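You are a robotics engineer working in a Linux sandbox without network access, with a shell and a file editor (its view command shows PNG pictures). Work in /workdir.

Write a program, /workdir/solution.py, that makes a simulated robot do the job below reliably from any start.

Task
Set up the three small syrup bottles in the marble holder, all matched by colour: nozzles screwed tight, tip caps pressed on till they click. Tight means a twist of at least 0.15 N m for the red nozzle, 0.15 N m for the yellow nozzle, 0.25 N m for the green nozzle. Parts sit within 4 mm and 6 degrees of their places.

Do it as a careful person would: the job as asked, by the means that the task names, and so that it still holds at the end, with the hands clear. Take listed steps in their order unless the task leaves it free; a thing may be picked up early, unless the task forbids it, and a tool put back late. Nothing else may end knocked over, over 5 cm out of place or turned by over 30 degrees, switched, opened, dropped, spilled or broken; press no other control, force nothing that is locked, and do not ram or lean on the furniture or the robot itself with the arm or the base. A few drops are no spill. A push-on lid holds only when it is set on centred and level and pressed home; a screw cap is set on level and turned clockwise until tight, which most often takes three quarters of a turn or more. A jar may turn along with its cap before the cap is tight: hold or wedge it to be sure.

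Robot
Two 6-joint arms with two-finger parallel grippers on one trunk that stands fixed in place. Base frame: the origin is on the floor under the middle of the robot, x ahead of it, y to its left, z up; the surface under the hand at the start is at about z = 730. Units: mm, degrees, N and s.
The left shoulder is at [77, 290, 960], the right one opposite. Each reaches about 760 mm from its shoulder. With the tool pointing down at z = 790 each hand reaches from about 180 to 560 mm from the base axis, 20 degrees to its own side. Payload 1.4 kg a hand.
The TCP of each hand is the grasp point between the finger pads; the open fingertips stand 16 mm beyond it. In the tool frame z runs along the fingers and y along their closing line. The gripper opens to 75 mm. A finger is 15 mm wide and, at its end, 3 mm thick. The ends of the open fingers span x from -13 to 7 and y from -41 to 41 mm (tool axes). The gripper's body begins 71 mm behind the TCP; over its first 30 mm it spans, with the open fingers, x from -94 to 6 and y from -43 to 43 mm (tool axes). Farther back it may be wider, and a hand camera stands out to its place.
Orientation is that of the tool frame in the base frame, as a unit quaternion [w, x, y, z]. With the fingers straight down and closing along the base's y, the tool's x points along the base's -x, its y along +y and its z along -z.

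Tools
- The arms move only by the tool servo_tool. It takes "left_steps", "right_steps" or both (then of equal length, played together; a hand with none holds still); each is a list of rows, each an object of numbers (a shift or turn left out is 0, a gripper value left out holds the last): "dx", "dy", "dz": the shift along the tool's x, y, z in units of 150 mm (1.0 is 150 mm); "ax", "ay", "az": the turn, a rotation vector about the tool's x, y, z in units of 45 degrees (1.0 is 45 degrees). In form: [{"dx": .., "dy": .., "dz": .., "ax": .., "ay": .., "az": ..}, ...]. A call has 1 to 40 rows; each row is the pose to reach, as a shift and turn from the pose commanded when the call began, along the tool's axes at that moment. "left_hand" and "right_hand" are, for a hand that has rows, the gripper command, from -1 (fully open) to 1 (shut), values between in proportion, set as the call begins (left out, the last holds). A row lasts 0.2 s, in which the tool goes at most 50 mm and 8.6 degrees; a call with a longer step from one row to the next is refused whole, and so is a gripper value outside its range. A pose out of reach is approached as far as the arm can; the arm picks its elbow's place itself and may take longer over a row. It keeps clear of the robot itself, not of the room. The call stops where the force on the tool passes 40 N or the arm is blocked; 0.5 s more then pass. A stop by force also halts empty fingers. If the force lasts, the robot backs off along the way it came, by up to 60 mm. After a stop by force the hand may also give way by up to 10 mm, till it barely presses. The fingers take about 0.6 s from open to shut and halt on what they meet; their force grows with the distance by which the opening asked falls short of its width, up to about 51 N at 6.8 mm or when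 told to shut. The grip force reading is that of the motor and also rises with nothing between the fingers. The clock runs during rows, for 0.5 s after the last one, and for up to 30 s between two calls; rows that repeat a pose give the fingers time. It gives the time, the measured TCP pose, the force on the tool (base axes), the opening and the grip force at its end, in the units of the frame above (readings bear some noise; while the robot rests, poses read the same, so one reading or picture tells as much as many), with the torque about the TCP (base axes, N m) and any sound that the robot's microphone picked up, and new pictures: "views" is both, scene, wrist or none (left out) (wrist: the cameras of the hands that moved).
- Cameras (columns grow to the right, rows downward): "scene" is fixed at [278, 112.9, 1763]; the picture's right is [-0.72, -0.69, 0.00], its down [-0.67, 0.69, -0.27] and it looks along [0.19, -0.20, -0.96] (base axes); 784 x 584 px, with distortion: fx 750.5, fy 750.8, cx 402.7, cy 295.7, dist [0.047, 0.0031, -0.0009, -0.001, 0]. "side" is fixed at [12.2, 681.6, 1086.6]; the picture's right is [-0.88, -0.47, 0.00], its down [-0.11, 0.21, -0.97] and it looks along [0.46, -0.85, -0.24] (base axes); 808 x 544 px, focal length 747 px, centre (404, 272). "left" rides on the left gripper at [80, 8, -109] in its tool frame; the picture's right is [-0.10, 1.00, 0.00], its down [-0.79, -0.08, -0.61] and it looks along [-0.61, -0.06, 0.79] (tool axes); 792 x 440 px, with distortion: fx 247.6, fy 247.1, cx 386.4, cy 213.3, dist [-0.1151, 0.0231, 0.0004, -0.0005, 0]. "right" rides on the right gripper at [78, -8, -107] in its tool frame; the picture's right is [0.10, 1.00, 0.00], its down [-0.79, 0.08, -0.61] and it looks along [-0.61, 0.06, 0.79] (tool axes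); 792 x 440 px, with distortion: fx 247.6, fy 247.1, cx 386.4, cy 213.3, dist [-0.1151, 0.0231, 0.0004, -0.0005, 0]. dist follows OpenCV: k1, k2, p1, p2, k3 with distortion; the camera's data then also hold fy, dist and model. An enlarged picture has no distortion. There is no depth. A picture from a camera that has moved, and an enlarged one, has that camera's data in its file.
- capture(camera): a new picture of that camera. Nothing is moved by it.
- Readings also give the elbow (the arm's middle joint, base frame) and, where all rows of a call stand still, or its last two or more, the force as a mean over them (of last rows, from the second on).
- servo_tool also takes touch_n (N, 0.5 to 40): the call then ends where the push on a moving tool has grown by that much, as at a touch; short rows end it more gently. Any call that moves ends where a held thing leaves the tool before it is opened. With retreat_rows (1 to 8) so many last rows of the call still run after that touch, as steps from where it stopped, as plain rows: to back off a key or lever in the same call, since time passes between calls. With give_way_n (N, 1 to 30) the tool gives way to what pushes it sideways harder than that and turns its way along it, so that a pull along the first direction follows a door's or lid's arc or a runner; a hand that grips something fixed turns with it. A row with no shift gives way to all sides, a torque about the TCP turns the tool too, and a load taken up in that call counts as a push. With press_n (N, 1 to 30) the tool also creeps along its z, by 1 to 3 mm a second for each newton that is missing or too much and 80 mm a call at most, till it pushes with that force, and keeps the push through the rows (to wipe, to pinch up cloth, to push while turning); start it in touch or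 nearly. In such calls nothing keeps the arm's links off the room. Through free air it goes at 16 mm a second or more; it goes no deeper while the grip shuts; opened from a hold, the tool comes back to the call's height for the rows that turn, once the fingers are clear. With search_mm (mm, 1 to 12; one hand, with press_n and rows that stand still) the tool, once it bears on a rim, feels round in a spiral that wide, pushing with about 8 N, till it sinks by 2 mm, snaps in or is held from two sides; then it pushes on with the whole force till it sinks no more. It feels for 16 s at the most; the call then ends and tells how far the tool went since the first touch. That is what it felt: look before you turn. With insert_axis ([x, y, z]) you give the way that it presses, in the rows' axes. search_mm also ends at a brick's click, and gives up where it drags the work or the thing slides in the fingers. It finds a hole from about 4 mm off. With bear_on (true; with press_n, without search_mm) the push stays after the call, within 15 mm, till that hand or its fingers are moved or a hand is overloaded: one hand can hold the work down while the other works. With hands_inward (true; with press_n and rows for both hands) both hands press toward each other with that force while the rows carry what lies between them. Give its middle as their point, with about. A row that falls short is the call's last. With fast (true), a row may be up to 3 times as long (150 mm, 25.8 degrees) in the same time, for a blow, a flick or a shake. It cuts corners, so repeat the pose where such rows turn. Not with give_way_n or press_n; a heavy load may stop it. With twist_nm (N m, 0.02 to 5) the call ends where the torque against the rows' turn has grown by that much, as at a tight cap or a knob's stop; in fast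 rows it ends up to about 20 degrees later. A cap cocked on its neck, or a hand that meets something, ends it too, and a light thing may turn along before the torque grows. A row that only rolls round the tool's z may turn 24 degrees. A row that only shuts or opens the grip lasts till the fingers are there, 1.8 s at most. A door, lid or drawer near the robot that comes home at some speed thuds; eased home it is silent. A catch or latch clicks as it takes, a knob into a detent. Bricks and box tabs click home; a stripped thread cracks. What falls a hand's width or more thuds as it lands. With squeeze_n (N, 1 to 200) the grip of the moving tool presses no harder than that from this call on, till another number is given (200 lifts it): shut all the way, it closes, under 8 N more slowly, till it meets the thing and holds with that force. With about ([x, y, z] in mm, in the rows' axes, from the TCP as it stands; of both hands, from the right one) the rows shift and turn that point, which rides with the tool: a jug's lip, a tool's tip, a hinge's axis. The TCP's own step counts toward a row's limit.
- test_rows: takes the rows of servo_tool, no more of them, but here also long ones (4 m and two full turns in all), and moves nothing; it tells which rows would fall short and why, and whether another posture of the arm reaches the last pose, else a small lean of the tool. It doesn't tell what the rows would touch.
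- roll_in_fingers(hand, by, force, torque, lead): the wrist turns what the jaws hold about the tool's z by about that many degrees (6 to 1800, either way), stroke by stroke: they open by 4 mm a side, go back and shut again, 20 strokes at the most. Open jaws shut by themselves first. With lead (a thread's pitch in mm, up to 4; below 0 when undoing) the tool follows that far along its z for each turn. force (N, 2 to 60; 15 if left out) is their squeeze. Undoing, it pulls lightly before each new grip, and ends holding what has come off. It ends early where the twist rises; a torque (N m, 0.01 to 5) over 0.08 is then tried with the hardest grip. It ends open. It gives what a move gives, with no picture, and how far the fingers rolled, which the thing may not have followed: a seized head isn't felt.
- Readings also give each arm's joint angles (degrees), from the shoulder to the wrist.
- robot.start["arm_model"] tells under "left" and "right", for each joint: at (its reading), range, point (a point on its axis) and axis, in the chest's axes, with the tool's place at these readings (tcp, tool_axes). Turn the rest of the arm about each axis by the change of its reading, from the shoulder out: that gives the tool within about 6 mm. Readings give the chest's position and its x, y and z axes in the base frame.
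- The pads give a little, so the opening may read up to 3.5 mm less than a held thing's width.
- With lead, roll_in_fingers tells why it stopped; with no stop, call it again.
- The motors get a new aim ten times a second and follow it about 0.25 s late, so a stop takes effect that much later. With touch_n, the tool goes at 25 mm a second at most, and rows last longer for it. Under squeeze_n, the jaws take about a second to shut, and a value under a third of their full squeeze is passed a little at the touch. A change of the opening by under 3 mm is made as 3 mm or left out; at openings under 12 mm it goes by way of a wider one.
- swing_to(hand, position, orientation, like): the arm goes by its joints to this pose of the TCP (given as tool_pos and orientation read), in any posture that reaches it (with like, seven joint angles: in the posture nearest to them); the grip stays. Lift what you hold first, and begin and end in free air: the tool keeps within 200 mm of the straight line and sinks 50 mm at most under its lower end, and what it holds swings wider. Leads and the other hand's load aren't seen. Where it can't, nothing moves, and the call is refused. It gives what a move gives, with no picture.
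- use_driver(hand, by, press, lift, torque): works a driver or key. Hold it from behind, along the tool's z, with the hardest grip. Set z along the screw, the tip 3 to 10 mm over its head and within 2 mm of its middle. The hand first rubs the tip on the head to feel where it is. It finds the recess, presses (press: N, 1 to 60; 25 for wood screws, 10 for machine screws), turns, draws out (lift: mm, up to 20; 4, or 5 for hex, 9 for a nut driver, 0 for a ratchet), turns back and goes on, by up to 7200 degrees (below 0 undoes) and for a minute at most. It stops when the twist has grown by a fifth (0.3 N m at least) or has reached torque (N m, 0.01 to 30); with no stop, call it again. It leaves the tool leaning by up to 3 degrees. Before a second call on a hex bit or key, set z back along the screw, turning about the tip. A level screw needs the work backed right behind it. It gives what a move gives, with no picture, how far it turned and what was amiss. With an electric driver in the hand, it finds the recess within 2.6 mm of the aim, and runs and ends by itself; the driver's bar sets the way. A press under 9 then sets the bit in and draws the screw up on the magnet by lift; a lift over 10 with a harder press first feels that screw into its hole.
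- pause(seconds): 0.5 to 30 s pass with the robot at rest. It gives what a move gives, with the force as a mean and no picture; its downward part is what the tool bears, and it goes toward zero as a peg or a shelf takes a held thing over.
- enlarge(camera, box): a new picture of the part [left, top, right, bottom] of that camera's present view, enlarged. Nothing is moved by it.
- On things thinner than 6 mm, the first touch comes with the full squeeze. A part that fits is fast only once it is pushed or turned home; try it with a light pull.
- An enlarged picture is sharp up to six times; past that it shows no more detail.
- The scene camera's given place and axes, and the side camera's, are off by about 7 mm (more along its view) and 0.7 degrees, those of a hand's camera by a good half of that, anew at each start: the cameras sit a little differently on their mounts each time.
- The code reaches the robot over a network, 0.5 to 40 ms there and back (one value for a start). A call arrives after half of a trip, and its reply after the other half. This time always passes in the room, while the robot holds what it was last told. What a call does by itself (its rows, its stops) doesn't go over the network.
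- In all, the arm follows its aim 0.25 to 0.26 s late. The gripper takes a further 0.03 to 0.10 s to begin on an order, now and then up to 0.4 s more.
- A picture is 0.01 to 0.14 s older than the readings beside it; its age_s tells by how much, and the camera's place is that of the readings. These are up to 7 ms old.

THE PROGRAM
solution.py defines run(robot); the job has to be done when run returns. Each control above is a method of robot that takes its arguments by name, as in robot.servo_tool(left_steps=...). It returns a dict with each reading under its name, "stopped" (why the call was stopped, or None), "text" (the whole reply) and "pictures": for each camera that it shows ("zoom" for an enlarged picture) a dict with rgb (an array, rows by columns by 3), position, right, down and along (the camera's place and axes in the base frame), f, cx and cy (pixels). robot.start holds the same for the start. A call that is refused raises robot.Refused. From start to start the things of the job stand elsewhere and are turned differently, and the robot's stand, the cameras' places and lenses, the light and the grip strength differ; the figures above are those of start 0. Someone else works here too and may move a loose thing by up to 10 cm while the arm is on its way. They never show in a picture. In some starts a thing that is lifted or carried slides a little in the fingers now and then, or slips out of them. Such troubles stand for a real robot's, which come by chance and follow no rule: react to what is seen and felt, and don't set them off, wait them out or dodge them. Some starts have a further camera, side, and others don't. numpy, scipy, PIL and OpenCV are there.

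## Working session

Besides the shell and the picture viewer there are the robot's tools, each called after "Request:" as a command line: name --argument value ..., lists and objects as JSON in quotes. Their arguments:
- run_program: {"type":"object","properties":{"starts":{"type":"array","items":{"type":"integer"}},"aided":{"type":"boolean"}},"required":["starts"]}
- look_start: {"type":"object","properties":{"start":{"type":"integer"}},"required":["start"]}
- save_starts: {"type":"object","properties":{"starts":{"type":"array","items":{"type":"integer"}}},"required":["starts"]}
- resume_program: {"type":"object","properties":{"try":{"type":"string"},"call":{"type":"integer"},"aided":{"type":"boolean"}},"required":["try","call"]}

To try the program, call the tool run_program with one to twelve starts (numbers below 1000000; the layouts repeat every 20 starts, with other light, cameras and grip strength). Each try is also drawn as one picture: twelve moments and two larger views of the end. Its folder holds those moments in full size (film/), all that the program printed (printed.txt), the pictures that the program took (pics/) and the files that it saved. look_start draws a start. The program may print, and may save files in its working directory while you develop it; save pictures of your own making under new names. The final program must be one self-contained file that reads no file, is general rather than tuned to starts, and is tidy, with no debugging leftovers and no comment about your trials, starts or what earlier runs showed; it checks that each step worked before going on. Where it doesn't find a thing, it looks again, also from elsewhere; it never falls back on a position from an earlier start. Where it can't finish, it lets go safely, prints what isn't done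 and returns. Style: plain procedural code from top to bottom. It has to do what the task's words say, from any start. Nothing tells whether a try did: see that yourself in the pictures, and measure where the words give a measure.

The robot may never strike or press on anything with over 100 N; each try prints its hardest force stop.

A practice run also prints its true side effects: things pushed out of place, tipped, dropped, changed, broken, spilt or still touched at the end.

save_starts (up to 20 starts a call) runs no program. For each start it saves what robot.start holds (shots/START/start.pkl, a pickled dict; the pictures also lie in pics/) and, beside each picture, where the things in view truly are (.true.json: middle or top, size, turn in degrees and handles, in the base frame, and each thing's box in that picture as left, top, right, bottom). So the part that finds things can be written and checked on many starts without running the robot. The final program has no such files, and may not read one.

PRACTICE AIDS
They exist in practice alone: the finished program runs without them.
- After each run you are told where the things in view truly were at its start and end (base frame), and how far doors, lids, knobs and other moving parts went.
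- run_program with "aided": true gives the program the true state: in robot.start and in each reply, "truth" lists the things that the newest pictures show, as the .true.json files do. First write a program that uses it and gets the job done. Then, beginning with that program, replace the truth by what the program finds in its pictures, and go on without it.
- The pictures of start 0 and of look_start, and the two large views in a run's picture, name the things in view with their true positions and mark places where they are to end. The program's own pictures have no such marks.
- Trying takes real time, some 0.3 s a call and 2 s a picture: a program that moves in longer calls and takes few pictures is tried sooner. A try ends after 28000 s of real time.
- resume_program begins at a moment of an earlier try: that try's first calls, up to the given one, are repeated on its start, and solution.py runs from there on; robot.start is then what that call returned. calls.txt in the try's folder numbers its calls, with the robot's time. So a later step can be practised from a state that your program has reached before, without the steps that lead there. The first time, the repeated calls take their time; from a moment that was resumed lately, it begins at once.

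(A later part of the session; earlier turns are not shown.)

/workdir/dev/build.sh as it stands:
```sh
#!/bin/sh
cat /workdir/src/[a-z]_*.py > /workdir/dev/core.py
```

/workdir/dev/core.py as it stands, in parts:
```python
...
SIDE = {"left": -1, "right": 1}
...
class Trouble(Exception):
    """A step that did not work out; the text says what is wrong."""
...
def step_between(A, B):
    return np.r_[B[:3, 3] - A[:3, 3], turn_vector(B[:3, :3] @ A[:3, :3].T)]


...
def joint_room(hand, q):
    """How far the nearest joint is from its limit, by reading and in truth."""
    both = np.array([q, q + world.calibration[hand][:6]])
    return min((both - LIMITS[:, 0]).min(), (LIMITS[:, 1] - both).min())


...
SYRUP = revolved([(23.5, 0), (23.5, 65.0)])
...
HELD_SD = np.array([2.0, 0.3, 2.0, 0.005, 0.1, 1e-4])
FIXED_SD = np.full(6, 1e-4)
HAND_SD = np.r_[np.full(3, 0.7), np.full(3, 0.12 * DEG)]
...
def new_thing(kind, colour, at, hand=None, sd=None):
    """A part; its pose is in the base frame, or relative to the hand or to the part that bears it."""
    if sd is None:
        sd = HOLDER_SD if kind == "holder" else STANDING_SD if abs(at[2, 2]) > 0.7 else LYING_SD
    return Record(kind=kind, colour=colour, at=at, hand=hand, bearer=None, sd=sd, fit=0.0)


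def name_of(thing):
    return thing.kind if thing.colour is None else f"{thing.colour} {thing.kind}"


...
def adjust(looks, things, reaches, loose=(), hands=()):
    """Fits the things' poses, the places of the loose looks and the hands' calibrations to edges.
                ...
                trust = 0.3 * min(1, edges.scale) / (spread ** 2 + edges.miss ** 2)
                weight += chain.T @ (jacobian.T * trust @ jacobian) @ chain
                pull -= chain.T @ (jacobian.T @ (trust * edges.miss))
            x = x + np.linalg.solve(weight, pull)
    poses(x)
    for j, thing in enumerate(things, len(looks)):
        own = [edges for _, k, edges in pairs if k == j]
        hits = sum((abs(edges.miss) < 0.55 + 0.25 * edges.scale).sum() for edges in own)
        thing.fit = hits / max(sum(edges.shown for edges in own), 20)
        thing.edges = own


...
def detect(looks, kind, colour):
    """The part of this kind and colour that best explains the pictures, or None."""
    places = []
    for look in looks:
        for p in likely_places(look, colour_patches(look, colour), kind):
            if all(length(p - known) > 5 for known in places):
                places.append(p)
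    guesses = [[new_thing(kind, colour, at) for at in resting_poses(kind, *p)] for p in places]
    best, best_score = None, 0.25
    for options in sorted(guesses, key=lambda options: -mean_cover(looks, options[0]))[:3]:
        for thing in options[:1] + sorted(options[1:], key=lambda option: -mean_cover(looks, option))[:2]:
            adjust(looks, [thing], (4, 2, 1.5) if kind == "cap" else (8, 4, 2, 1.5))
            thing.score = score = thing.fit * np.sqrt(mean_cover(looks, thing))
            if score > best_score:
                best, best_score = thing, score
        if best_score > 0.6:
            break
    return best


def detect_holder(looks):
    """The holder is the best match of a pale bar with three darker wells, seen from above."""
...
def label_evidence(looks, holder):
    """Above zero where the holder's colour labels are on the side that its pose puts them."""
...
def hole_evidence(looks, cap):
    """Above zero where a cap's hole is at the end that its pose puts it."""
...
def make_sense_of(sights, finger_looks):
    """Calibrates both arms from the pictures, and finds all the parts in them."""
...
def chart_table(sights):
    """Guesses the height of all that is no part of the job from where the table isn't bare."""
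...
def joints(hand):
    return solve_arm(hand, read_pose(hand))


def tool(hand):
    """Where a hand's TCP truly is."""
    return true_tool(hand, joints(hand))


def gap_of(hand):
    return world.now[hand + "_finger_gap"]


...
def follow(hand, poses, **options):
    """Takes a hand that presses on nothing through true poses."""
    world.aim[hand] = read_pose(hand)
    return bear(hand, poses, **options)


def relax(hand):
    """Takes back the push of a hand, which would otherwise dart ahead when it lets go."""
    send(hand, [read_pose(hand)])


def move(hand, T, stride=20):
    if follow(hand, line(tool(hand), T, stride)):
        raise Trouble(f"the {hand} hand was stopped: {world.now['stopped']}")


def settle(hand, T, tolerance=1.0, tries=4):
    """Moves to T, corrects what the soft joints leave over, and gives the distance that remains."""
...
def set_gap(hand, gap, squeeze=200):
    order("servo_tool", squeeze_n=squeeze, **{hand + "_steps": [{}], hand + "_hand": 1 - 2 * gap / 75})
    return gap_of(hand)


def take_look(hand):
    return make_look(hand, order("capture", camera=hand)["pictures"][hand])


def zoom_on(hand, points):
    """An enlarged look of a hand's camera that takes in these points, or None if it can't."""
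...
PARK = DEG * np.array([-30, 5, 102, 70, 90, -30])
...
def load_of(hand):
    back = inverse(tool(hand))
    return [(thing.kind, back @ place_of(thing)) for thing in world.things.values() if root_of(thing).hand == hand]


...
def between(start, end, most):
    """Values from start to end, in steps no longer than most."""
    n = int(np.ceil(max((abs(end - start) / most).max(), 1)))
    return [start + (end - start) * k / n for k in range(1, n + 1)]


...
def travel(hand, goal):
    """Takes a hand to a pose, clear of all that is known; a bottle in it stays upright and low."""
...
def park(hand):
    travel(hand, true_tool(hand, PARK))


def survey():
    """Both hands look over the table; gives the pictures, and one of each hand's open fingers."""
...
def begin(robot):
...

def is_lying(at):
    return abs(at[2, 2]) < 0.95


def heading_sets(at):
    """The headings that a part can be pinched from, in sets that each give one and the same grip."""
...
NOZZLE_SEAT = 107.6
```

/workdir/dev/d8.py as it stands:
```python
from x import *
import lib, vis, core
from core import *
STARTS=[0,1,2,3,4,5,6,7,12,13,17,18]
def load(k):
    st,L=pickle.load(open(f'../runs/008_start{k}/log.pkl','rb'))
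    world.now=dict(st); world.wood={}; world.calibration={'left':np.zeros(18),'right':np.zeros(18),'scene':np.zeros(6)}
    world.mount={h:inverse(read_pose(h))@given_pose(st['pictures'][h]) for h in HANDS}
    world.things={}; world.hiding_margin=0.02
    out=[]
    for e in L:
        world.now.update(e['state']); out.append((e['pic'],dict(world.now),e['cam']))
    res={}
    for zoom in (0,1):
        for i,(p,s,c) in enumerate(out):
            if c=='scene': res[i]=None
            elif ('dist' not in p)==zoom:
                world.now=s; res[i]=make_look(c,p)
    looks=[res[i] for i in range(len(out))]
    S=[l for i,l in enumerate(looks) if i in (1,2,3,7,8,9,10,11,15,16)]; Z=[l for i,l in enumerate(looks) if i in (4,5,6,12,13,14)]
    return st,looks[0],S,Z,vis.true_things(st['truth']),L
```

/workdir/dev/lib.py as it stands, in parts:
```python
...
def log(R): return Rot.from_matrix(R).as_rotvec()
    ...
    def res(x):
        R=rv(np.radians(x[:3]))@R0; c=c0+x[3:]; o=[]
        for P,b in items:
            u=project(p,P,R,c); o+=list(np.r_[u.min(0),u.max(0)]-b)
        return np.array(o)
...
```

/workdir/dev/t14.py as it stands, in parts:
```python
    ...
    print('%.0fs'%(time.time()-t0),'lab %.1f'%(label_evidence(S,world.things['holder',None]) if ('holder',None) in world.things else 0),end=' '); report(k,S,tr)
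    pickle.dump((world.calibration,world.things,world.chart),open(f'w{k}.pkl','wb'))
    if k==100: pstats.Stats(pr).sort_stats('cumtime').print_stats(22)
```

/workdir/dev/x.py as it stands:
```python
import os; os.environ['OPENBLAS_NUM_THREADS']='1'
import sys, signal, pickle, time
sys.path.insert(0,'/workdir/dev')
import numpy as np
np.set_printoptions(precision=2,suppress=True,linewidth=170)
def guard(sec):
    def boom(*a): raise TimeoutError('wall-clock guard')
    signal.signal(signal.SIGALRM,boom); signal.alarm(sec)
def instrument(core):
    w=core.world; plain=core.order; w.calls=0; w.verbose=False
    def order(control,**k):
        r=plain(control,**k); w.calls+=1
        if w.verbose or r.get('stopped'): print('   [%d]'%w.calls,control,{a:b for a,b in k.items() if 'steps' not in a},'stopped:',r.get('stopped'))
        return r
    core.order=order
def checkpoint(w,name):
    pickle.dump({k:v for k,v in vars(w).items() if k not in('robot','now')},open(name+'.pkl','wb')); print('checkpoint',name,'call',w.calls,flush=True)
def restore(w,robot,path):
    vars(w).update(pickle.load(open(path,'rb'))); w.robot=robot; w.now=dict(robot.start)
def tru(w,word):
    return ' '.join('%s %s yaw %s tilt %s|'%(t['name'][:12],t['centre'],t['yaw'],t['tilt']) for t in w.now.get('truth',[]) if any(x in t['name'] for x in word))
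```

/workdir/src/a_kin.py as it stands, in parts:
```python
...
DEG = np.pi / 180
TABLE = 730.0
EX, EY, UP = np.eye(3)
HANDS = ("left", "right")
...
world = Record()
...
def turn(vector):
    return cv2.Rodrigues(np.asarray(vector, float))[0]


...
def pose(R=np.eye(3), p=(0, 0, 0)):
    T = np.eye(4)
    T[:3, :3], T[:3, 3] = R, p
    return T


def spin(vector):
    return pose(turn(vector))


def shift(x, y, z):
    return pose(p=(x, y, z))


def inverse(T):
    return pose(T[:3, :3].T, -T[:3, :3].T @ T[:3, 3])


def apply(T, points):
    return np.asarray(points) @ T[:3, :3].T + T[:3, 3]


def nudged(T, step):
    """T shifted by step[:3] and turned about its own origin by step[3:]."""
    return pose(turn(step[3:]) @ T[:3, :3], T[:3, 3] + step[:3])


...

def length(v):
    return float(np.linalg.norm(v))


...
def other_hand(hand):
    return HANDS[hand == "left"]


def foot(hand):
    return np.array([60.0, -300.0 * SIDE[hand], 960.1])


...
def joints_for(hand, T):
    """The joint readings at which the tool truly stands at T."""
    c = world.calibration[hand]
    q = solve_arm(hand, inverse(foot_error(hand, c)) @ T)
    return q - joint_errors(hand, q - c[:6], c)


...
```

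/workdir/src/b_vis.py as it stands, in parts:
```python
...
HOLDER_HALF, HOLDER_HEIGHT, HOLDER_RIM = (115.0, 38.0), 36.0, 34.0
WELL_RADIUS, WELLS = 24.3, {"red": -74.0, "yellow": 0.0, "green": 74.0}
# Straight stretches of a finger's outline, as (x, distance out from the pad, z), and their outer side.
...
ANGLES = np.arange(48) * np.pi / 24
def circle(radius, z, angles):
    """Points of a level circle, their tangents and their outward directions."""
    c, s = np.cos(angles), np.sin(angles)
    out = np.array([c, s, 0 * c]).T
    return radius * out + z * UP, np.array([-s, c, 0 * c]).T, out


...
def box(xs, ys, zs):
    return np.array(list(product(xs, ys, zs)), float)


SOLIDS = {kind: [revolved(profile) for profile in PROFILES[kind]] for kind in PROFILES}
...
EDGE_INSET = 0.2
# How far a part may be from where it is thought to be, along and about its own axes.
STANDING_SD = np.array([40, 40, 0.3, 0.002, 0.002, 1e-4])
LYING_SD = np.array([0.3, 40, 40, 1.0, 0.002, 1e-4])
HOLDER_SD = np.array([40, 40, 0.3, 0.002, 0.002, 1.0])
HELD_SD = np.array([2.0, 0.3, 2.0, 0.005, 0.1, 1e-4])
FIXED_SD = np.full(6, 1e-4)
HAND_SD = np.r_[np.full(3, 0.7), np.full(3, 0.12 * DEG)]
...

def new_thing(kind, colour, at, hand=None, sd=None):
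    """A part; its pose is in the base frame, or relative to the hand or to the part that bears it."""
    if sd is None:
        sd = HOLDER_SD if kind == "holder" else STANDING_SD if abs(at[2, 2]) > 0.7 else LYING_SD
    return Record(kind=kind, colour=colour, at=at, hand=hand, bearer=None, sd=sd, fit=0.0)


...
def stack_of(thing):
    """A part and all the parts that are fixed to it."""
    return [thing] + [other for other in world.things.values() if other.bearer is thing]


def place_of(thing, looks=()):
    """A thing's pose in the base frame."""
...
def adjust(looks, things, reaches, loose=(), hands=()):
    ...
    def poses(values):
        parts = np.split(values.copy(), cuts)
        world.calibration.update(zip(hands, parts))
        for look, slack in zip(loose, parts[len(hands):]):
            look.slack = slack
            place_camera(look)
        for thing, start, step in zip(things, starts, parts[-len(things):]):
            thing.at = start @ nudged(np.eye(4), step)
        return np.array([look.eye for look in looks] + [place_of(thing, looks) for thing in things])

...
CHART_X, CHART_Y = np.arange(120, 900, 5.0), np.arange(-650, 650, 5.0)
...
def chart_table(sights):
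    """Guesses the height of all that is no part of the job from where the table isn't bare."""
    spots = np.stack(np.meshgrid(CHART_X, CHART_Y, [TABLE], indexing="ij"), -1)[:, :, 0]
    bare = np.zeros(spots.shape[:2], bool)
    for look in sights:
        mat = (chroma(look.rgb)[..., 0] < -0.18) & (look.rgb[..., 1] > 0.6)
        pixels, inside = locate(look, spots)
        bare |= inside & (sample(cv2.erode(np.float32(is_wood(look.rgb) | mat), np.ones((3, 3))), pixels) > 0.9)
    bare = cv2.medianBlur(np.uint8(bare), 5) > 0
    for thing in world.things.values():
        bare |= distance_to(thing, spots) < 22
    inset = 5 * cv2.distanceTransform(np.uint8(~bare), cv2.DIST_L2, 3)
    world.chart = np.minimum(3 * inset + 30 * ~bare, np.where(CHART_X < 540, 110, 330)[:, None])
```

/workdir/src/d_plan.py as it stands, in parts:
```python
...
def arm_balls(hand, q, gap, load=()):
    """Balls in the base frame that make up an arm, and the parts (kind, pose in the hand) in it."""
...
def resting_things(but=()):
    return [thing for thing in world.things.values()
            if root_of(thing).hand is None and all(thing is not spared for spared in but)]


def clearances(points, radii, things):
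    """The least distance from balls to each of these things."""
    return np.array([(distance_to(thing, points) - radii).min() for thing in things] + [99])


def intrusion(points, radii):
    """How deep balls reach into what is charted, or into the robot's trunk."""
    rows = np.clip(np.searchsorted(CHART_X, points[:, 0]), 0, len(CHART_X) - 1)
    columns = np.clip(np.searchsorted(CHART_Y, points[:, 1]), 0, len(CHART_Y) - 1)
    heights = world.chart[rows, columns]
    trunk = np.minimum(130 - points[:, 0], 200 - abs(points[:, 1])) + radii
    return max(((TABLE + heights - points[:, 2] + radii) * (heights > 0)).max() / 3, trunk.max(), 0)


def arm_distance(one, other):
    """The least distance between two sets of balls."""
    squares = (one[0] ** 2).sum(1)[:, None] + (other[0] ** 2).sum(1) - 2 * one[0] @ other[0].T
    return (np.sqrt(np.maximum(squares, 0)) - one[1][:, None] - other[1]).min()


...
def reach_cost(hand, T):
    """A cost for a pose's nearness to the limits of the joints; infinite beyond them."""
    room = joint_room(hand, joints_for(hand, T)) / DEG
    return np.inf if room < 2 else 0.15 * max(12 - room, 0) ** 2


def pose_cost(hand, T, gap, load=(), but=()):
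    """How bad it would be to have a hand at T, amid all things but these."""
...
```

```bash
cd /workdir; python3 - <<'E'
p='src/b_vis.py'; s=open(p).read()
s=s.replace('''# How far a part may be from where it is thought to be, along and about its own axes.
STANDING_SD = np.array([40, 40, 0.3, 0.002, 0.002, 1e-4])
LYING_SD = np.array([0.3, 40, 40, 1.0, 0.002, 1e-4])
HOLDER_SD = np.array([40, 40, 0.3, 0.002, 0.002, 1.0])
HELD_SD = np.array([2.0, 0.3, 2.0, 0.005, 0.1, 1e-4])
''','''# How far a part may be from where it is thought to be, along and about the axes of its pose's frame.
STANDING_SD = np.array([40, 40, 0.3, 0.002, 0.002, 1e-4])
LYING_SD = np.array([40, 40, 0.3, 0.002, 0.002, 1.0])
HELD_SD = np.array([2.0, 0.3, 2.0, 0.005, 0.1, 0.005])
''')
s=s.replace("sd = HOLDER_SD if kind == \"holder\" else STANDING_SD if abs(at[2, 2]) > 0.7 else LYING_SD","sd = LYING_SD if kind == \"holder\" or is_lying(at) else STANDING_SD")
s=s.replace("thing.at = start @ nudged(np.eye(4), step)","thing.at = nudged(start, step)")
s=s.replace('''def new_thing(''','''def is_lying(at):
    return abs(at[2, 2]) < 0.95


def new_thing(''')
s=s.replace('''WELL_RADIUS, WELLS =''','''NOZZLE_SEAT, CAP_SEAT, WELL_FLOOR = 107.6, 35.6, 6.0
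WELL_RADIUS, WELLS =''')
s=s.replace('''    inset = 5 * cv2.distanceTransform(np.uint8(~bare), cv2.DIST_L2, 3)
    world.chart = np.minimum(3 * inset + 30 * ~bare, np.where(CHART_X < 540, 110, 330)[:, None])''','''    taken = ~bare & ((np.cumsum(bare, 0) > 0) | (CHART_X[:, None] > 340))
    inset = 5 * cv2.distanceTransform(np.uint8(taken), cv2.DIST_L2, 3)
    world.bare, world.chart = bare, np.minimum(3 * inset + 30 * taken, np.where(CHART_X < 540, 110, 330)[:, None])''')
open(p,'w').write(s)
p='src/d_plan.py'; s=open(p).read()
s=s.replace('''def intrusion(points, radii):
    """How deep balls reach into what is charted, or into the robot's trunk."""
    rows = np.clip(np.searchsorted(CHART_X, points[:, 0]), 0, len(CHART_X) - 1)
    columns = np.clip(np.searchsorted(CHART_Y, points[:, 1]), 0, len(CHART_Y) - 1)
    heights = world.chart[rows, columns]
''','''def cells(points):
    return (np.clip(np.searchsorted(CHART_X, points[:, 0]), 0, len(CHART_X) - 1),
            np.clip(np.searchsorted(CHART_Y, points[:, 1]), 0, len(CHART_Y) - 1))


def intrusion(points, radii):
    """How deep balls reach into what is charted, or into the robot's trunk."""
    heights = world.chart[cells(points)]
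''')
open(p,'w').write(s)
p='src/a_kin.py'; s=open(p).read()
s=s.replace('''def length(v):''','''def turn_onto(a, b):
    """The least turn that takes the direction a to b."""
    axis = np.cross(a, b)
    return turn(axis * np.arctan2(length(axis), a @ b) / max(length(axis), 1e-12))


def length(v):''')
open(p,'w').write(s)
E
cat > src/e_grip.py <<'E'
# ---------------------------------------------------------------- choosing grips and places

PINCH = np.array([1.0, 0.0, 8.5])
FINGER_CORNERS = np.array([(7.5, 0, 13.85), (-5, 0, 13.85), (-16, 0, 1)])
HEADINGS = np.arange(0, 360, 7.5) * DEG
TILTS = np.arange(-30, 55, 5) * DEG
GRIP_HEIGHT = {"bottle": 80.0, "nozzle": 8.0, "cap": 0.0}
WIDTH = {"bottle": 47.0, "nozzle": 39.4, "cap": 14.0}
OPENING = {"bottle": 75, "nozzle": 62, "cap": 38}
STAND_OFF = 50.0


def pointing(heading, tilt):
    """The tool leaning from straight down, its fingers toward the heading and closing level."""
    return spin(UP * heading) @ spin(EY * (np.pi - tilt))


def heading_of(T):
    return np.arctan2(-T[0, 1], T[1, 1])


def swung(T, point, angle):
    """T turned about the upright through a point."""
    return shift(*point) @ spin(UP * angle) @ shift(*-np.asarray(point)) @ T


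def backed_off(T):
    return T @ shift(0, 0, -STAND_OFF)


def pinch(kind, at, heading, tilt):
    """The tool pose that pinches a part, with the fingertips just above the part's lowest point."""
    T = shift(*apply(at, UP * GRIP_HEIGHT[kind])) @ pointing(heading, tilt) @ shift(*-PINCH)
    lowest = apply(at, SOLIDS[kind][0])[:, 2].min()
    return shift(0, 0, max(lowest + 1.8 - apply(T, FINGER_CORNERS)[:, 2].min(), 0)) @ T


def placing(T, at, point, upright=True):
    """T shifted, and turned as little as need be, so that the part at its place in the hand is at a point."""
    R = turn_onto((T @ at)[:3, 2], UP) @ T[:3, :3] if upright else T[:3, :3]
    return pose(R, point - R @ at[:3, 3])


def best_place(hand, T, load, point, but):
    """The cost and the best of the poses T swung about a point, for a hand with this load."""
    options = [swung(T, point, angle) for angle in HEADINGS[::2]]
    costs = [reach_cost(hand, shift(0, 0, 25) @ option) + reach_cost(hand, backed_off(option)) / 2
             + pose_cost(hand, option, OPENING[load[0][0]] - 8, load, but) for option in options]
    return min(costs), options[np.argmin(costs)]


def best_grip(thing, point, target=(), upright=True, hands=HANDS, tilts=TILTS):
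    """The best grip for bringing a part to a point, on or in the target things; None if there is none."""
    best, stack = Record(cost=np.inf), stack_of(thing)
    heading_sets = [HEADINGS]
    if is_lying(thing.at):
        heading_sets = [[np.arctan2(thing.at[1, 2], thing.at[0, 2]) + quarter * np.pi / 2]
                        for quarter in ((0, 2) if upright else (0, 2, 1, 3))]
    for tilt, hand, headings in product(sorted(tilts, key=abs), hands, heading_sets):
        cost = abs(tilt) / (6 * DEG) + length(thing.at[:2, 3] - foot(hand)[:2]) / 60
        if cost < best.cost:
            options = [pinch(thing.kind, thing.at, heading, tilt) for heading in headings]
            costs = [reach_cost(hand, backed_off(T)) / 2 + pose_cost(hand, T, OPENING[thing.kind], but=[thing])
                     for T in options]
            cost, T = cost + min(costs), options[np.argmin(costs)]
        if cost < best.cost:
            load = [(part.kind, inverse(T) @ place_of(part)) for part in stack]
            cost += best_place(hand, placing(T, load[0][1], point, upright), load, point, [*stack, *target])[0]
        if cost < best.cost:
            best = Record(cost=cost, hand=hand, pose=T, tilt=tilt)
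    return best if best.cost < np.inf else None


def free_spots(but):
    """Spots in front of the robot where a part could stand, each with a cost for what is near it."""
    spots = []
    for spot in box(np.arange(260, 500, 25), np.arange(-200, 201, 25), [TABLE]):
        ring = spot + circle(45, 5, ANGLES[::4])[0]
        room = clearances(ring, 0, resting_things(but)).min()
        if room > 0 and world.bare[cells(ring)].all():
            spots.append((max(60 - room, 0) / 4, spot))
    return spots


def screwing_arc(hand, spot, but, mate_balls=None):
    """The longest run of headings, clockwise, over which a hand can turn the nozzle of a bottle here."""
    seat, runs = shift(*spot + UP * NOZZLE_SEAT), [[]]
    for heading in np.arctan2(*(spot - foot(hand))[1::-1]) + np.arange(130, -131, -10) * DEG:
        T = pinch("nozzle", seat, heading, 0)
        free = reach_cost(hand, T) < 6 and reach_cost(hand, backed_off(T)) < np.inf
        if free:
            points, radii = arm_balls(hand, joints_for(hand, T), 54)
            free = intrusion(points, radii) < 5 and clearances(points, radii, resting_things(but)).min() > 8
        if free and mate_balls:
            free = arm_distance((points[radii > 0], radii[radii > 0]), mate_balls) > 14
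        runs = runs[:-1] + [runs[-1] + [heading]] if free else runs + [[]]
    return max(runs, key=len)


def steadying_pose(spot, heading, tilt):
    """The tool pose that holds a bottle from the side, low enough to leave its neck free."""
    T = shift(*spot) @ pointing(heading, tilt) @ shift(*-PINCH)
    return shift(0, 0, TABLE + 9 - apply(T, (-96, 0, -54))[2]) @ T


def best_hold(spot, but):
    """The best way for one hand to hold a bottle at a spot while the other turns its nozzle, or None."""
    holds = []
    for hand, heading, tilt in product(HANDS, HEADINGS, DEG * np.array([-68, -72, -76, -80])):
        T = steadying_pose(spot, heading, tilt)
        cost = pose_cost(hand, T, 75, but=but)
        if cost < np.inf:
            cost += pose_cost(hand, T @ shift(0, 0, -35), 75, but=but) / 2
            holds.append(Record(cost=cost, hand=hand, pose=T))
    best = Record(cost=np.inf)
    for hold in sorted(holds, key=lambda hold: hold.cost)[:6]:
        if hold.cost < best.cost:
            balls = arm_balls(hold.hand, joints_for(hold.hand, hold.pose), WIDTH["bottle"])
            hold.arc = screwing_arc(other_hand(hold.hand), spot, but, balls)
            hold.cost += np.inf if len(hold.arc) < 5 else 3 * max(10 - len(hold.arc), 0)
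            best = min(best, hold, key=lambda option: option.cost)
    return best if best.cost < np.inf else None


E
sh dev/build.sh; cd dev; cat > t21.py <<'E'
from d8 import *
import json,glob
def setup(k):
    st,L=pickle.load(open(f'../runs/008_start{k}/log.pkl','rb'))
    world.now=dict(st); world.calibration,world.things,world.chart,world.bare=pickle.load(open(f'w{k}.pkl','rb'))
if __name__=='__main__':
  for k in map(int,sys.argv[1:]):
    setup(k); t0=time.time(); B=world.things['bottle','red']
    spots=free_spots([B]); res={}
    for c,s in spots:
        h=best_hold(s,[B]); res[s[0],s[1]]=(c,h,len(screwing_arc('right',s,[B])))
    print(k,len(spots),'%.1fs'%(time.time()-t0))
    for x in range(485,259,-25):
        if any(q[0]==x for q in res): print(x,' '.join('%9s'%('-' if (x,y) not in res else 'inf' if res[x,y][1] is None else '%.0f%s%d/%d'%(res[x,y][0]+res[x,y][1].cost,res[x,y][1].hand[0],len(res[x,y][1].arc),res[x,y][2])) for y in range(200,-201,-25)))
E
sed -i 's/(world.calibration,world.things,world.chart)/(world.calibration,world.things,world.chart,world.bare)/' t14.py; (timeout 300 python3 t14.py 0 1 2 3 4 5 > o1.txt & timeout 300 python3 t14.py 6 7 12 13 17 18 > o2.txt; wait); cat o1.txt o2.txt;  timeout 200 python3 t21.py 0 4 13
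```

```text
12s lab 2.0 0 wh 0.2/0.92/0° rb 0.2/0.75 yb 0.1/0.72 gb 0.3/0.79 rn 0.4/0.95 rc 0.8/0.94/178° yn 0.7/0.87 yc 0.9/0.91/178° gn 0.3/0.90 gc 0.6/0.90/1°
13s lab -7.6 1 wh 0.4/0.86/179° rb 0.7/0.68 yb 0.7/0.74 gb 0.6/0.81 rn 0.5/0.96 rc 1.0/0.76/178° yn 0.6/0.88 yc 0.7/0.90/1° gn 0.5/0.93 gc 1.3/0.90/0°
13s lab 2.9 2 wh 0.4/0.91/0° rb 0.6/0.72 yb 0.7/0.80 gb 0.6/0.82 rn 0.4/0.95 rc 0.5/0.94/180° yn 0.8/0.90 yc 1.1/0.88/175° gn 0.3/0.94 gc 0.6/0.85/180°
12s lab 2.7 3 wh 0.1/0.82/0° rb 0.8/0.72 yb 0.7/0.71 gb 0.5/0.76 rn 0.5/0.95 rc 0.7/0.92/180° yn 0.2/0.95 yc 1.0/0.87/1° gn 0.9/0.94 gc 0.8/0.66/4°
10s lab 2.6 4 wh 0.5/0.85/0° rb 0.5/0.73 yb 0.9/0.72 gb 0.3/0.77 rn 0.2/0.97 rc 0.5/0.94/179° yn 0.3/0.94 yc 0.9/0.87/6° gn 0.4/0.94 gc 0.1/0.92/1°
10s lab -8.3 5 wh 0.3/0.86/180° rb 0.4/0.77 yb 1.2/0.76 gb 0.9/0.81 rn 1.1/0.94 rc 0.7/0.97/0° yn 0.8/0.95 yc 1.2/0.83/177° gn 0.3/0.92 gc 0.8/0.89/179°
14s lab -3.1 6 wh 0.2/0.90/180° rb 0.4/0.73 yb 0.3/0.78 gb 0.5/0.76 rn 0.2/0.96 rc 0.6/0.93/180° yn 0.6/0.91 yc 0.4/0.87/3° gn 0.3/0.93 gc 1.3/0.92/179°
13s lab -2.1 7 wh 0.4/0.87/180° rb 0.6/0.75 yb 0.3/0.76 gb 0.4/0.77 rn 0.2/0.95 rc 0.2/0.93/2° yn 0.7/0.91 yc 0.8/0.76/11° gn 0.4/0.97 gc 0.5/0.80/0°
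11s lab 4.8 12 wh 0.4/0.84/0° rb 0.3/0.76 yb 0.4/0.77 gb 0.3/0.74 rn 0.6/0.97 rc 0.2/0.93/180° yn 0.3/0.93 yc 0.4/0.93/176° gn 0.6/0.98 gc 0.1/0.87/0°
12s lab -6.8 13 wh 0.6/0.81/180° rb 0.6/0.73 yb 0.5/0.70 gb 0.2/0.79 rn 0.3/0.92 rc 0.5/0.85/178° yn 0.2/0.87 yc 0.4/0.94/1° gn 0.4/0.97 gc 0.8/0.94/1°
10s lab -5.5 17 wh 0.2/0.86/180° rb 0.9/0.79 yb 0.7/0.71 gb 0.1/0.77 rn 0.7/0.98 rc 1.5/0.90/0° yn 0.7/0.92 yc 1.0/0.85/176° gn 0.5/0.96 gc 0.5/0.89/179°
9s lab 2.2 18 wh 0.3/0.76/1° rb 0.5/0.70 yb 1.5/0.68 gb 0.2/0.76 rn 0.6/0.98 rc 1.7/0.80/1° yn 0.8/0.94 yc 0.7/0.81/176° gn 0.8/0.94 gc 0.3/0.94/179°
0 74 11.8s
485         -       inf       inf         -         -         -         -         -         -         -         -       inf       inf         -       inf       inf       inf
460       inf       inf    36r8/0       inf         -         -         -         -         -         -         -       inf       inf         -         -       inf       inf
435       inf       inf    39r8/0    44r8/0         -         -         -         -         -         -         -       inf         -         -         -         -       inf
410         -       inf       inf    58r8/0       inf         -         -         -         -         -         -         -         -       inf       inf         -       inf
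385       inf       inf       inf       inf       inf       inf         -         -         -         -   65l8/23         -         -         -       inf         -       inf
360       inf       inf       inf       inf       inf       inf    59l5/5         -   71r8/22   52r8/21         -         -         -         -         -         -       inf
335       inf       inf       inf       inf       inf       inf    68l6/7   73l7/19   60l6/18   78r8/18         -   55r6/14       inf         -         -       inf       inf
310       inf    12r8/0       inf       inf       inf    20l6/6   20l7/16   25l6/16   52l5/13   51r5/11         -         -    31r5/5         -         -       inf       inf
4 73 11.9s
485         -         -       inf       inf    42r5/0       inf         -         -         -         -       inf       inf       inf       inf         -         -         -
460         -         -    50r8/0       inf    19r9/0    32r6/0         -         -         -         -       inf    38l5/6         -   37l8/23   33l8/23       inf         -
435         -         -    47r8/0    39r8/0    34r8/0    37r8/0         -         -         -         -    33l6/7   33l8/23   37l9/23   29l8/23       inf       inf       inf
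410         -       inf    62r8/0    58r8/0    54r8/0         -         -    39r8/3         -         -   35l8/23       inf         -   29l7/23       inf       inf       inf
385       inf       inf       inf       inf       inf         -    34r7/3    34l5/6   33r6/10         -       inf       inf       inf       inf       inf       inf       inf
360       inf       inf       inf       inf       inf         -         -         -         -         -   25r6/20       inf       inf       inf       inf       inf       inf
335       inf       inf       inf       inf       inf    32l5/5         -         -         -         -         -         -         -         -       inf         -         -
13 79 12.2s
485         -         -       inf       inf    25r5/0       inf         -         -       inf       inf         -         -         -       inf       inf       inf       inf
460         -       inf       inf       inf    15r9/0    26r7/0         -         -         -         -         -       inf         -       inf       inf       inf         -
435       inf       inf       inf       inf    25r8/0    27r8/0    23r9/0         -         -         -    35l5/6       inf       inf       inf       inf         -       inf
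410       inf       inf       inf       inf       inf       inf       inf    31r8/2    34r6/4    33l6/7   26l8/23       inf       inf       inf         -       inf         -
385       inf       inf       inf       inf       inf       inf       inf    23r7/5    21l7/7   19l7/23       inf       inf       inf       inf         -       inf       inf
360       inf       inf       inf       inf       inf       inf    21r7/4    16l7/7   15l7/22   17l6/21   16l7/20   17l7/19       inf       inf         -       inf       inf
```

```bash
cd /workdir; python3 - <<'E'
p='src/b_vis.py'; s=open(p).read()
s=s.replace('''        thing.fit = hits / max(sum(edges.shown for edges in own), 20)
        thing.edges = own
''','''        thing.shown = sum(edges.shown for edges in own)
        thing.fit = hits / max(thing.shown, 20)
''')
s=s.replace("thing.score = score = ","score = ")
s=s.replace("sd=sd, fit=0.0)","sd=sd, fit=0.0, shown=0)")
s=s.replace("FIXED_SD =","MOUNTED_SD = np.array([40, 40, 1.0, 0.002, 0.002, 1e-4])\nFIXED_SD =")
open(p,'w').write(s)
p='src/e_grip.py'; s=open(p).read()
s=s.replace("free = reach_cost(hand, T) < 6 and reach_cost(hand, backed_off(T)) < np.inf","free = reach_cost(hand, T) < 6 and reach_cost(hand, shift(0, 0, 25) @ T) < np.inf")
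s+='''def best_work_spot(bottle, hand):
    """Where a bottle should stand for this hand to screw its nozzle on, with the other's help."""
    options = []
    for cost, spot in [(0, bottle.at[:3, 3])] + [(cost + 6, spot) for cost, spot in free_spots([bottle])]:
        arc = screwing_arc(hand, spot, [bottle])
        if len(arc) >= 9:
            options.append((cost + max(21 - len(arc), 0) + length(spot - bottle.at[:3, 3]) / 60, spot))
    best_cost, best = np.inf, None
    for cost, spot in sorted(options, key=lambda option: option[0]):
        hold = best_hold(spot, [bottle]) if cost + 12 < best_cost else None
        if hold and cost + hold.cost < best_cost and best_grip(bottle, spot):
            best_cost, best = cost + hold.cost, spot
    if best is None:
        raise Trouble(f"no room to work on the {name_of(bottle)}")
    return best


'''
open(p,'w').write(s)
E
cat > src/f_act.py <<'E'
# ---------------------------------------------------------------- looking again

def seek(looks, thing):
    """Seeks a resting part afresh in these pictures; a nozzle on its bottle is sought by the bottle."""
    lowest = min(stack_of(thing), key=lambda part: place_of(part)[2, 3])
    found = detect_holder(looks) if thing.kind == "holder" else detect(looks, lowest.kind, lowest.colour)
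    if found is None or found.fit < 0.5:
        return False
    if thing.kind == "holder":
        turned = (found.at[:3, 0] @ thing.at[:3, 0]) + label_evidence(looks, found) < 0
        found.at = found.at @ spin(UP * np.pi * turned)
    if lowest is thing:
        thing.at, thing.sd = found.at, found.sd
    else:
        thing.at[:2, 3] = found.at[:2, 3]
    return True


def look_around(hand):
    """Checks that the parts near a hand are where they were, and follows those that have been moved."""
    look = take_look(hand)
    for thing in resting_things():
        if thing.bearer is None and length((thing.at - look.eye)[:3, 3]) < 380:
            twin = new_thing(thing.kind, thing.colour, thing.at, sd=thing.sd)
            adjust([look], [twin], (7, 3, 1.5))
            if twin.shown > 25 and twin.fit < 0.3:
                seek([look], thing)
            elif twin.fit > 0.6 and length((twin.at - thing.at)[:3, 3]) > 5:
                thing.at = twin.at


def look_closely(hand, things):
    """Fits these parts to an enlarged picture, and gives the picture; they have to be about where expected."""
    shapes = [SYRUP[24:] - UP * drop for drop in (0, 32)]
    points = [apply(place_of(thing), np.vstack(shapes if thing.kind == "bottle" else SOLIDS[thing.kind]))
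              for thing in things]
    look = zoom_on(hand, np.vstack([np.vstack(points) + step for step in 5 * np.vstack([np.eye(3), -np.eye(3)])]))
    starts = [thing.at for thing in things]
    for reaches in ((4, 2, 1.2, 1.2), (10, 5, 2.5, 1.2, 1.2)) if look else ():
        adjust([look], things, reaches)
        if all(thing.fit > 0.4 for thing in things):
            return look
        for thing, start in zip(things, starts):
            thing.at = start
    raise Trouble(f"the {name_of(min(things, key=lambda thing: thing.fit))} isn't seen where it should be")


# ---------------------------------------------------------------- taking and putting

SQUEEZE = {"bottle": 25, "nozzle": 35, "cap": 30}


def make_way_for(hand):
    mate = other_hand(hand)
    if abs(joints(mate) - PARK).max() > 15 * DEG:
        park(mate)


def shut_on(hand, thing):
    """Shuts the fingers on a part between them, and checks that they have it."""
    at = inverse(tool(hand)) @ thing.at
    by_ends = abs(at[1, 2]) > 0.7
    gap = set_gap(hand, 0, SQUEEZE[thing.kind])
    if not -4.5 < gap - (20 if by_ends else WIDTH[thing.kind]) < 2.5:
        raise Trouble(f"the {hand} hand shut to {gap} mm on the {name_of(thing)}")
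    axis = at[:3, 2] * (EY if by_ends else 1 - EY)
    thing.at = pose(turn_onto(at[:3, 2], axis) @ at[:3, :3], at[:3, 3] * (1 - EY))
    thing.hand, thing.sd = hand, HELD_SD


def check_held(thing):
    if gap_of(thing.hand) < WIDTH[thing.kind] - 5:
        raise Trouble(f"the {name_of(thing)} has slipped out of the {thing.hand} hand")


def let_go(thing, gap=None):
    """Opens the fingers on a part that is borne by something else."""
    hand, T = thing.hand, place_of(thing)
    set_gap(hand, gap or OPENING[thing.kind])
    axis = T[:3, 2] * (1 - UP if is_lying(T) else UP)
    thing.at, thing.hand = pose(turn_onto(T[:3, 2], axis) @ T[:3, :3], T[:3, 3]), None
    thing.sd = LYING_SD if is_lying(T) else STANDING_SD if T[2, 3] < TABLE + 50 else MOUNTED_SD


def withdraw(hand):
    """Draws the open fingers back from a part, as far as the arm can."""
    T = tool(hand)
    way = [T @ shift(0, 0, -back) for back in np.arange(10, STAND_OFF + 1, 10)]
    way = list(takewhile(lambda step: joint_room(hand, joints_for(hand, step)) > 1 * DEG, way))
    if way:
        move(hand, way[-1])


def take(thing, point, target=(), upright=True, hands=HANDS, tilts=TILTS):
    """Picks a part up with a grip that can bring it to a point; gives False if there is none."""
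    for _ in range(5):
        grip = best_grip(thing, point, target, upright, hands, tilts)
        if grip is None:
            return False
        hand, planned = grip.hand, thing.at.copy()
        make_way_for(hand)
        set_gap(hand, OPENING[thing.kind])
        travel(hand, backed_off(grip.pose))
        look_around(hand)
        if length((thing.at - planned)[:3, 3]) > 12:
            continue
        look = look_closely(hand, [thing])
        if thing.kind == "cap" and upright and hole_evidence([look], thing) < 0:
            thing.at = thing.at @ spin(EY * np.pi)
            continue
        turned = (thing.at @ inverse(planned))[:3, :3]
        T = pinch(thing.kind, thing.at, heading_of(pose(turned) @ grip.pose), grip.tilt)
        if pose_cost(hand, T, OPENING[thing.kind], but=[thing]) == np.inf:
            continue
        move(hand, T @ shift(0, 0, -14))
        settle(hand, T, 1.2, 3)
        shut_on(hand, thing)
        move(hand, shift(0, 0, 12) @ tool(hand))
        check_held(thing)
        return True
    raise Trouble(f"the {name_of(thing)} keeps changing its place")


def bring(thing, point, target=(), upright=True):
    """Carries a held part to a point, coming from the best side."""
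    hand, load = thing.hand, load_of(thing.hand)
    load = [(thing.kind, thing.at)] + load
    cost, T = best_place(hand, placing(tool(hand), thing.at, point, upright), load, point, target)
    if cost == np.inf:
        raise Trouble(f"the {hand} hand can't bring the {name_of(thing)} to its place")
    travel(hand, T)
    check_held(thing)


def move_over(thing, spot):
    """Moves a part to another spot of the table."""
    point = np.r_[spot[:2], thing.at[2, 3]]
    if not take(thing, point, upright=False):
        raise Trouble(f"the {name_of(thing)} is out of reach")
    hand = thing.hand
    bring(thing, point + 10 * UP, upright=False)
    T = placing(tool(hand), thing.at, point + 4 * UP, not is_lying(place_of(thing)))
    settle(hand, T, 1.5, 2)
    move(hand, shift(0, 0, -7) @ T)
    relax(hand)
    let_go(thing)
    thing.at[2, 3] = point[2]
    withdraw(hand)


def bring_nearer(thing, hand):
    spots = [(cost + abs(length(spot[:2] - foot(hand)[:2]) - 380) / 10, spot) for cost, spot in free_spots([thing])]
    for _, spot in sorted(spots, key=lambda option: option[0])[:6]:
        if best_grip(thing, np.r_[spot[:2], thing.at[2, 3]], upright=False):
            return move_over(thing, spot)
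    raise Trouble(f"the {name_of(thing)} is out of reach")


def line_up(thing, mouth, point):
    """Brings a held part's mouth, a point on its axis, as near to a point as the soft joints allow."""
    hand, at = thing.hand, thing.at @ shift(0, 0, mouth)
    for _ in range(9):
        T, wanted = tool(hand), placing(tool(hand), at, point)
        error = point - (T @ at)[:3, 3]
        if length(step_between(T, wanted)[3:]) > 0.9 * DEG:
            move(hand, wanted)
        elif length(error[:2]) > 0.6 or abs(error[2]) > 1.5:
            move(hand, shift(*error) @ T)
        else:
            break


E
cat > src/g_job.py <<'E'
# ---------------------------------------------------------------- the job

NECK_TOP, PITCH = 120.0, 3.0


def find_everything():
    sights, finger_looks = survey()
    make_sense_of(sights, finger_looks)
    holder = world.things["holder", None]
    if label_evidence(sights, holder) < 0:
        holder.at = holder.at @ spin(UP * np.pi)
    chart_table(sights)


def height_of(thing):
    return place_of(thing)[2, 3] - TABLE


def turn_down(nozzle, spot, angle, push, **options):
    """Turns a held nozzle clockwise about the upright through a spot, pushing it down by some mm."""
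    hand, point = nozzle.hand, np.r_[spot[:2], place_of(nozzle)[2, 3]]
    T = placing(tool(hand), nozzle.at, point)
    angles = between(np.zeros(1), np.array([angle]), 7.5 * DEG)
    poses = [shift(0, 0, -push - PITCH * a / (2 * np.pi)) @ swung(T, point, -a) for (a,) in angles]
    stopped = follow(hand, poses, **options)
    return stopped


def set_nozzle_on(nozzle, bottle, arc):
    hand = nozzle.hand
    above = bottle.at[:3, 3] + UP * (NECK_TOP + 10)
    T = placing(tool(hand), nozzle.at, above)
    travel(hand, swung(T, above, arc[0] - heading_of(T)))
    check_held(nozzle)
    look_around(hand)
    for _ in range(4):
        line_up(nozzle, 0, bottle.at[:3, 3] + UP * (NECK_TOP + 8))
        look_closely(hand, [nozzle, bottle])
        for rise in (4, 1):
            line_up(nozzle, 0, bottle.at[:3, 3] + UP * (NECK_TOP + rise))
        move(hand, shift(0, 0, -8) @ tool(hand))
        note('lowered')
        turn_down(nozzle, bottle.at[:3, 3], 30 * DEG, 10)
        note('turned')
        relax(hand)
        note('relaxed')
        if height_of(nozzle) < NECK_TOP - 5:
            bottle.bearer, bottle.at, bottle.sd = nozzle, shift(0, 0, -NOZZLE_SEAT), FIXED_SD
            return
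        move(hand, swung(shift(0, 0, 10) @ tool(hand), above, 30 * DEG))
    raise Trouble(f"the {name_of(nozzle)} doesn't go onto its bottle")


def grip_again(hand, nozzle, heading):
    """Takes a new hold of a nozzle on its bottle, the open fingers being round it."""
    point = nozzle.at[:3, 3]
    T = pinch("nozzle", nozzle.at, heading_of(tool(hand)), 0)
    goal = pinch("nozzle", nozzle.at, heading, 0)
    angle = SIDE[hand] * (joints(hand) - joints_for(hand, goal))[5]
    angle = (heading - heading_of(T) - angle + np.pi) % (2 * np.pi) - np.pi + angle
    follow(hand, [swung(T, point, a) for (a,) in between(np.zeros(1), np.array([angle]), 8 * DEG)])
    look_closely(hand, [nozzle])
    settle(hand, pinch("nozzle", nozzle.at, heading, 0), 1.0, 3)
    shut_on(hand, nozzle)


def note(*a):
    pass
E
sh dev/build.sh
cat >> dev/x.py <<'E'
NAMES={'small tea syrup bottle':('bottle','yellow'),'small hibiscus syrup bottle':('bottle','red'),'small mint syrup bottle':('bottle','green'),'syrup holder':('holder',None)}
for c in ('red','yellow','green'): NAMES[c+' nozzle']=('nozzle',c); NAMES[c+' tip cap']=('cap',c)
def truth(w,*keys):
    t={NAMES.get(x['name']):x for x in w.now.get('truth',[])}
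    return ' '.join('%s%s %s y%d t%d'%((k[1] or '-')[0],k[0][0].upper(),[int(v) for v in t[k]['centre']],t[k]['yaw'],t[k]['tilt']) for k in keys if k in t)
def trace(core,names):
    w=core.world; w.depth=0
    def short(a):
        if hasattr(a,'kind'): return core.name_of(a)
        if isinstance(a,list) and a and hasattr(a[0],'kind'): return [core.name_of(t) for t in a]
        if isinstance(a,np.ndarray): return (a[:3,3] if a.shape==(4,4) else a).round(1) if a.size<17 else '..'
        if isinstance(a,list): return '[%d]'%len(a)
        return round(a,2) if isinstance(a,float) else a
    def wrap(n,f):
        def g(*a,**k):
            t0=time.process_time(); c0=w.calls; w.depth+=1; r='RAISED'
            try: r=f(*a,**k); return r
            finally:
                w.depth-=1; extra=''
                if n=='look_closely': extra=' '.join('%s fit %.2f/%d %s'%(core.name_of(t),t.fit,t.shown,core.place_of(t)[:3,3].round(1)) for t in a[1])+' | '+truth(w,*[(t.kind,t.colour) for t in a[1]]); r='ok' if r!='RAISED' else r
                if n=='best_grip' and r: r='%s cost %.0f head %.0f tilt %.0f'%(r.hand,r.cost,core.heading_of(r.pose)/core.DEG,r.tilt/core.DEG) if r!='RAISED' else r
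                if n=='line_up': extra='err %s'%(a[2]-(core.place_of(a[0])@core.shift(0,0,a[1]))[:3,3]).round(1)
                print('%s[%d-%d t%.0f cpu%.1f] %s'%(' '*w.depth,c0,w.calls,w.now['t'],time.process_time()-t0,n),*[short(x) for x in a[:3]],'->',short(r),extra,flush=True)
        return g
    for n in names: setattr(core,n,wrap(n,getattr(core,n)))
E
cat > solution.py <<'E'
import sys; sys.path.insert(0,'/workdir/dev')
from x import *
import core; instrument(core)
trace(core,['best_grip','take','travel','look_closely','look_around','seek','bring','move_over','line_up','shut_on','best_work_spot','grip_again','hole_evidence','best_hold'])
from core import *
col='red'
def note(tag,h='right'):
    T=tool(h); F=np.array(world.now[h+'_wrist_force']); M=np.array(world.now[h+'_ft_torque']); j7=(M+np.cross(T[:3,0]*.044,F))@T[:3,2]
    print('  *',tag,'q7 %.0f'%(joints(h)[5]/DEG),'N',place_of(world.things['nozzle',col])[:3,3].round(1),'F',F,'Mz %.2f j7 %.2f'%(M[2],j7),'gap',gap_of(h),truth(world,('bottle',col),('nozzle',col)),flush=True)
core.note=note
def run(robot):
    guard(1500); begin(robot); find_everything(); checkpoint(world,'c0')
    N=world.things['nozzle',col]; B=world.things['bottle',col]; h='right'
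    spot=best_work_spot(B,h); move_over(B,spot); checkpoint(world,'c1')
    arc=screwing_arc(h,spot,[B]); above=spot+UP*NECK_TOP
    if not take(N,above,[B],hands=[h],tilts=[0]):
        bring_nearer(N,h); take(N,above,[B],hands=[h],tilts=[0])
    checkpoint(world,'c2')
    set_nozzle_on(N,B,arc); checkpoint(world,'c3')
    for k in range(3):
        if k: grip_again(h,N,arc[0])
        a=(heading_of(tool(h))-arc[-1])%(2*np.pi)
        turn_down(N,place_of(N)[:3,3],a,6); note('turned %.0f'%(a/DEG)); relax(h); let_go(N,54); note('open')
    withdraw(h); checkpoint(world,'c4'); take_look(h)
E
```

```text
(no output)
```

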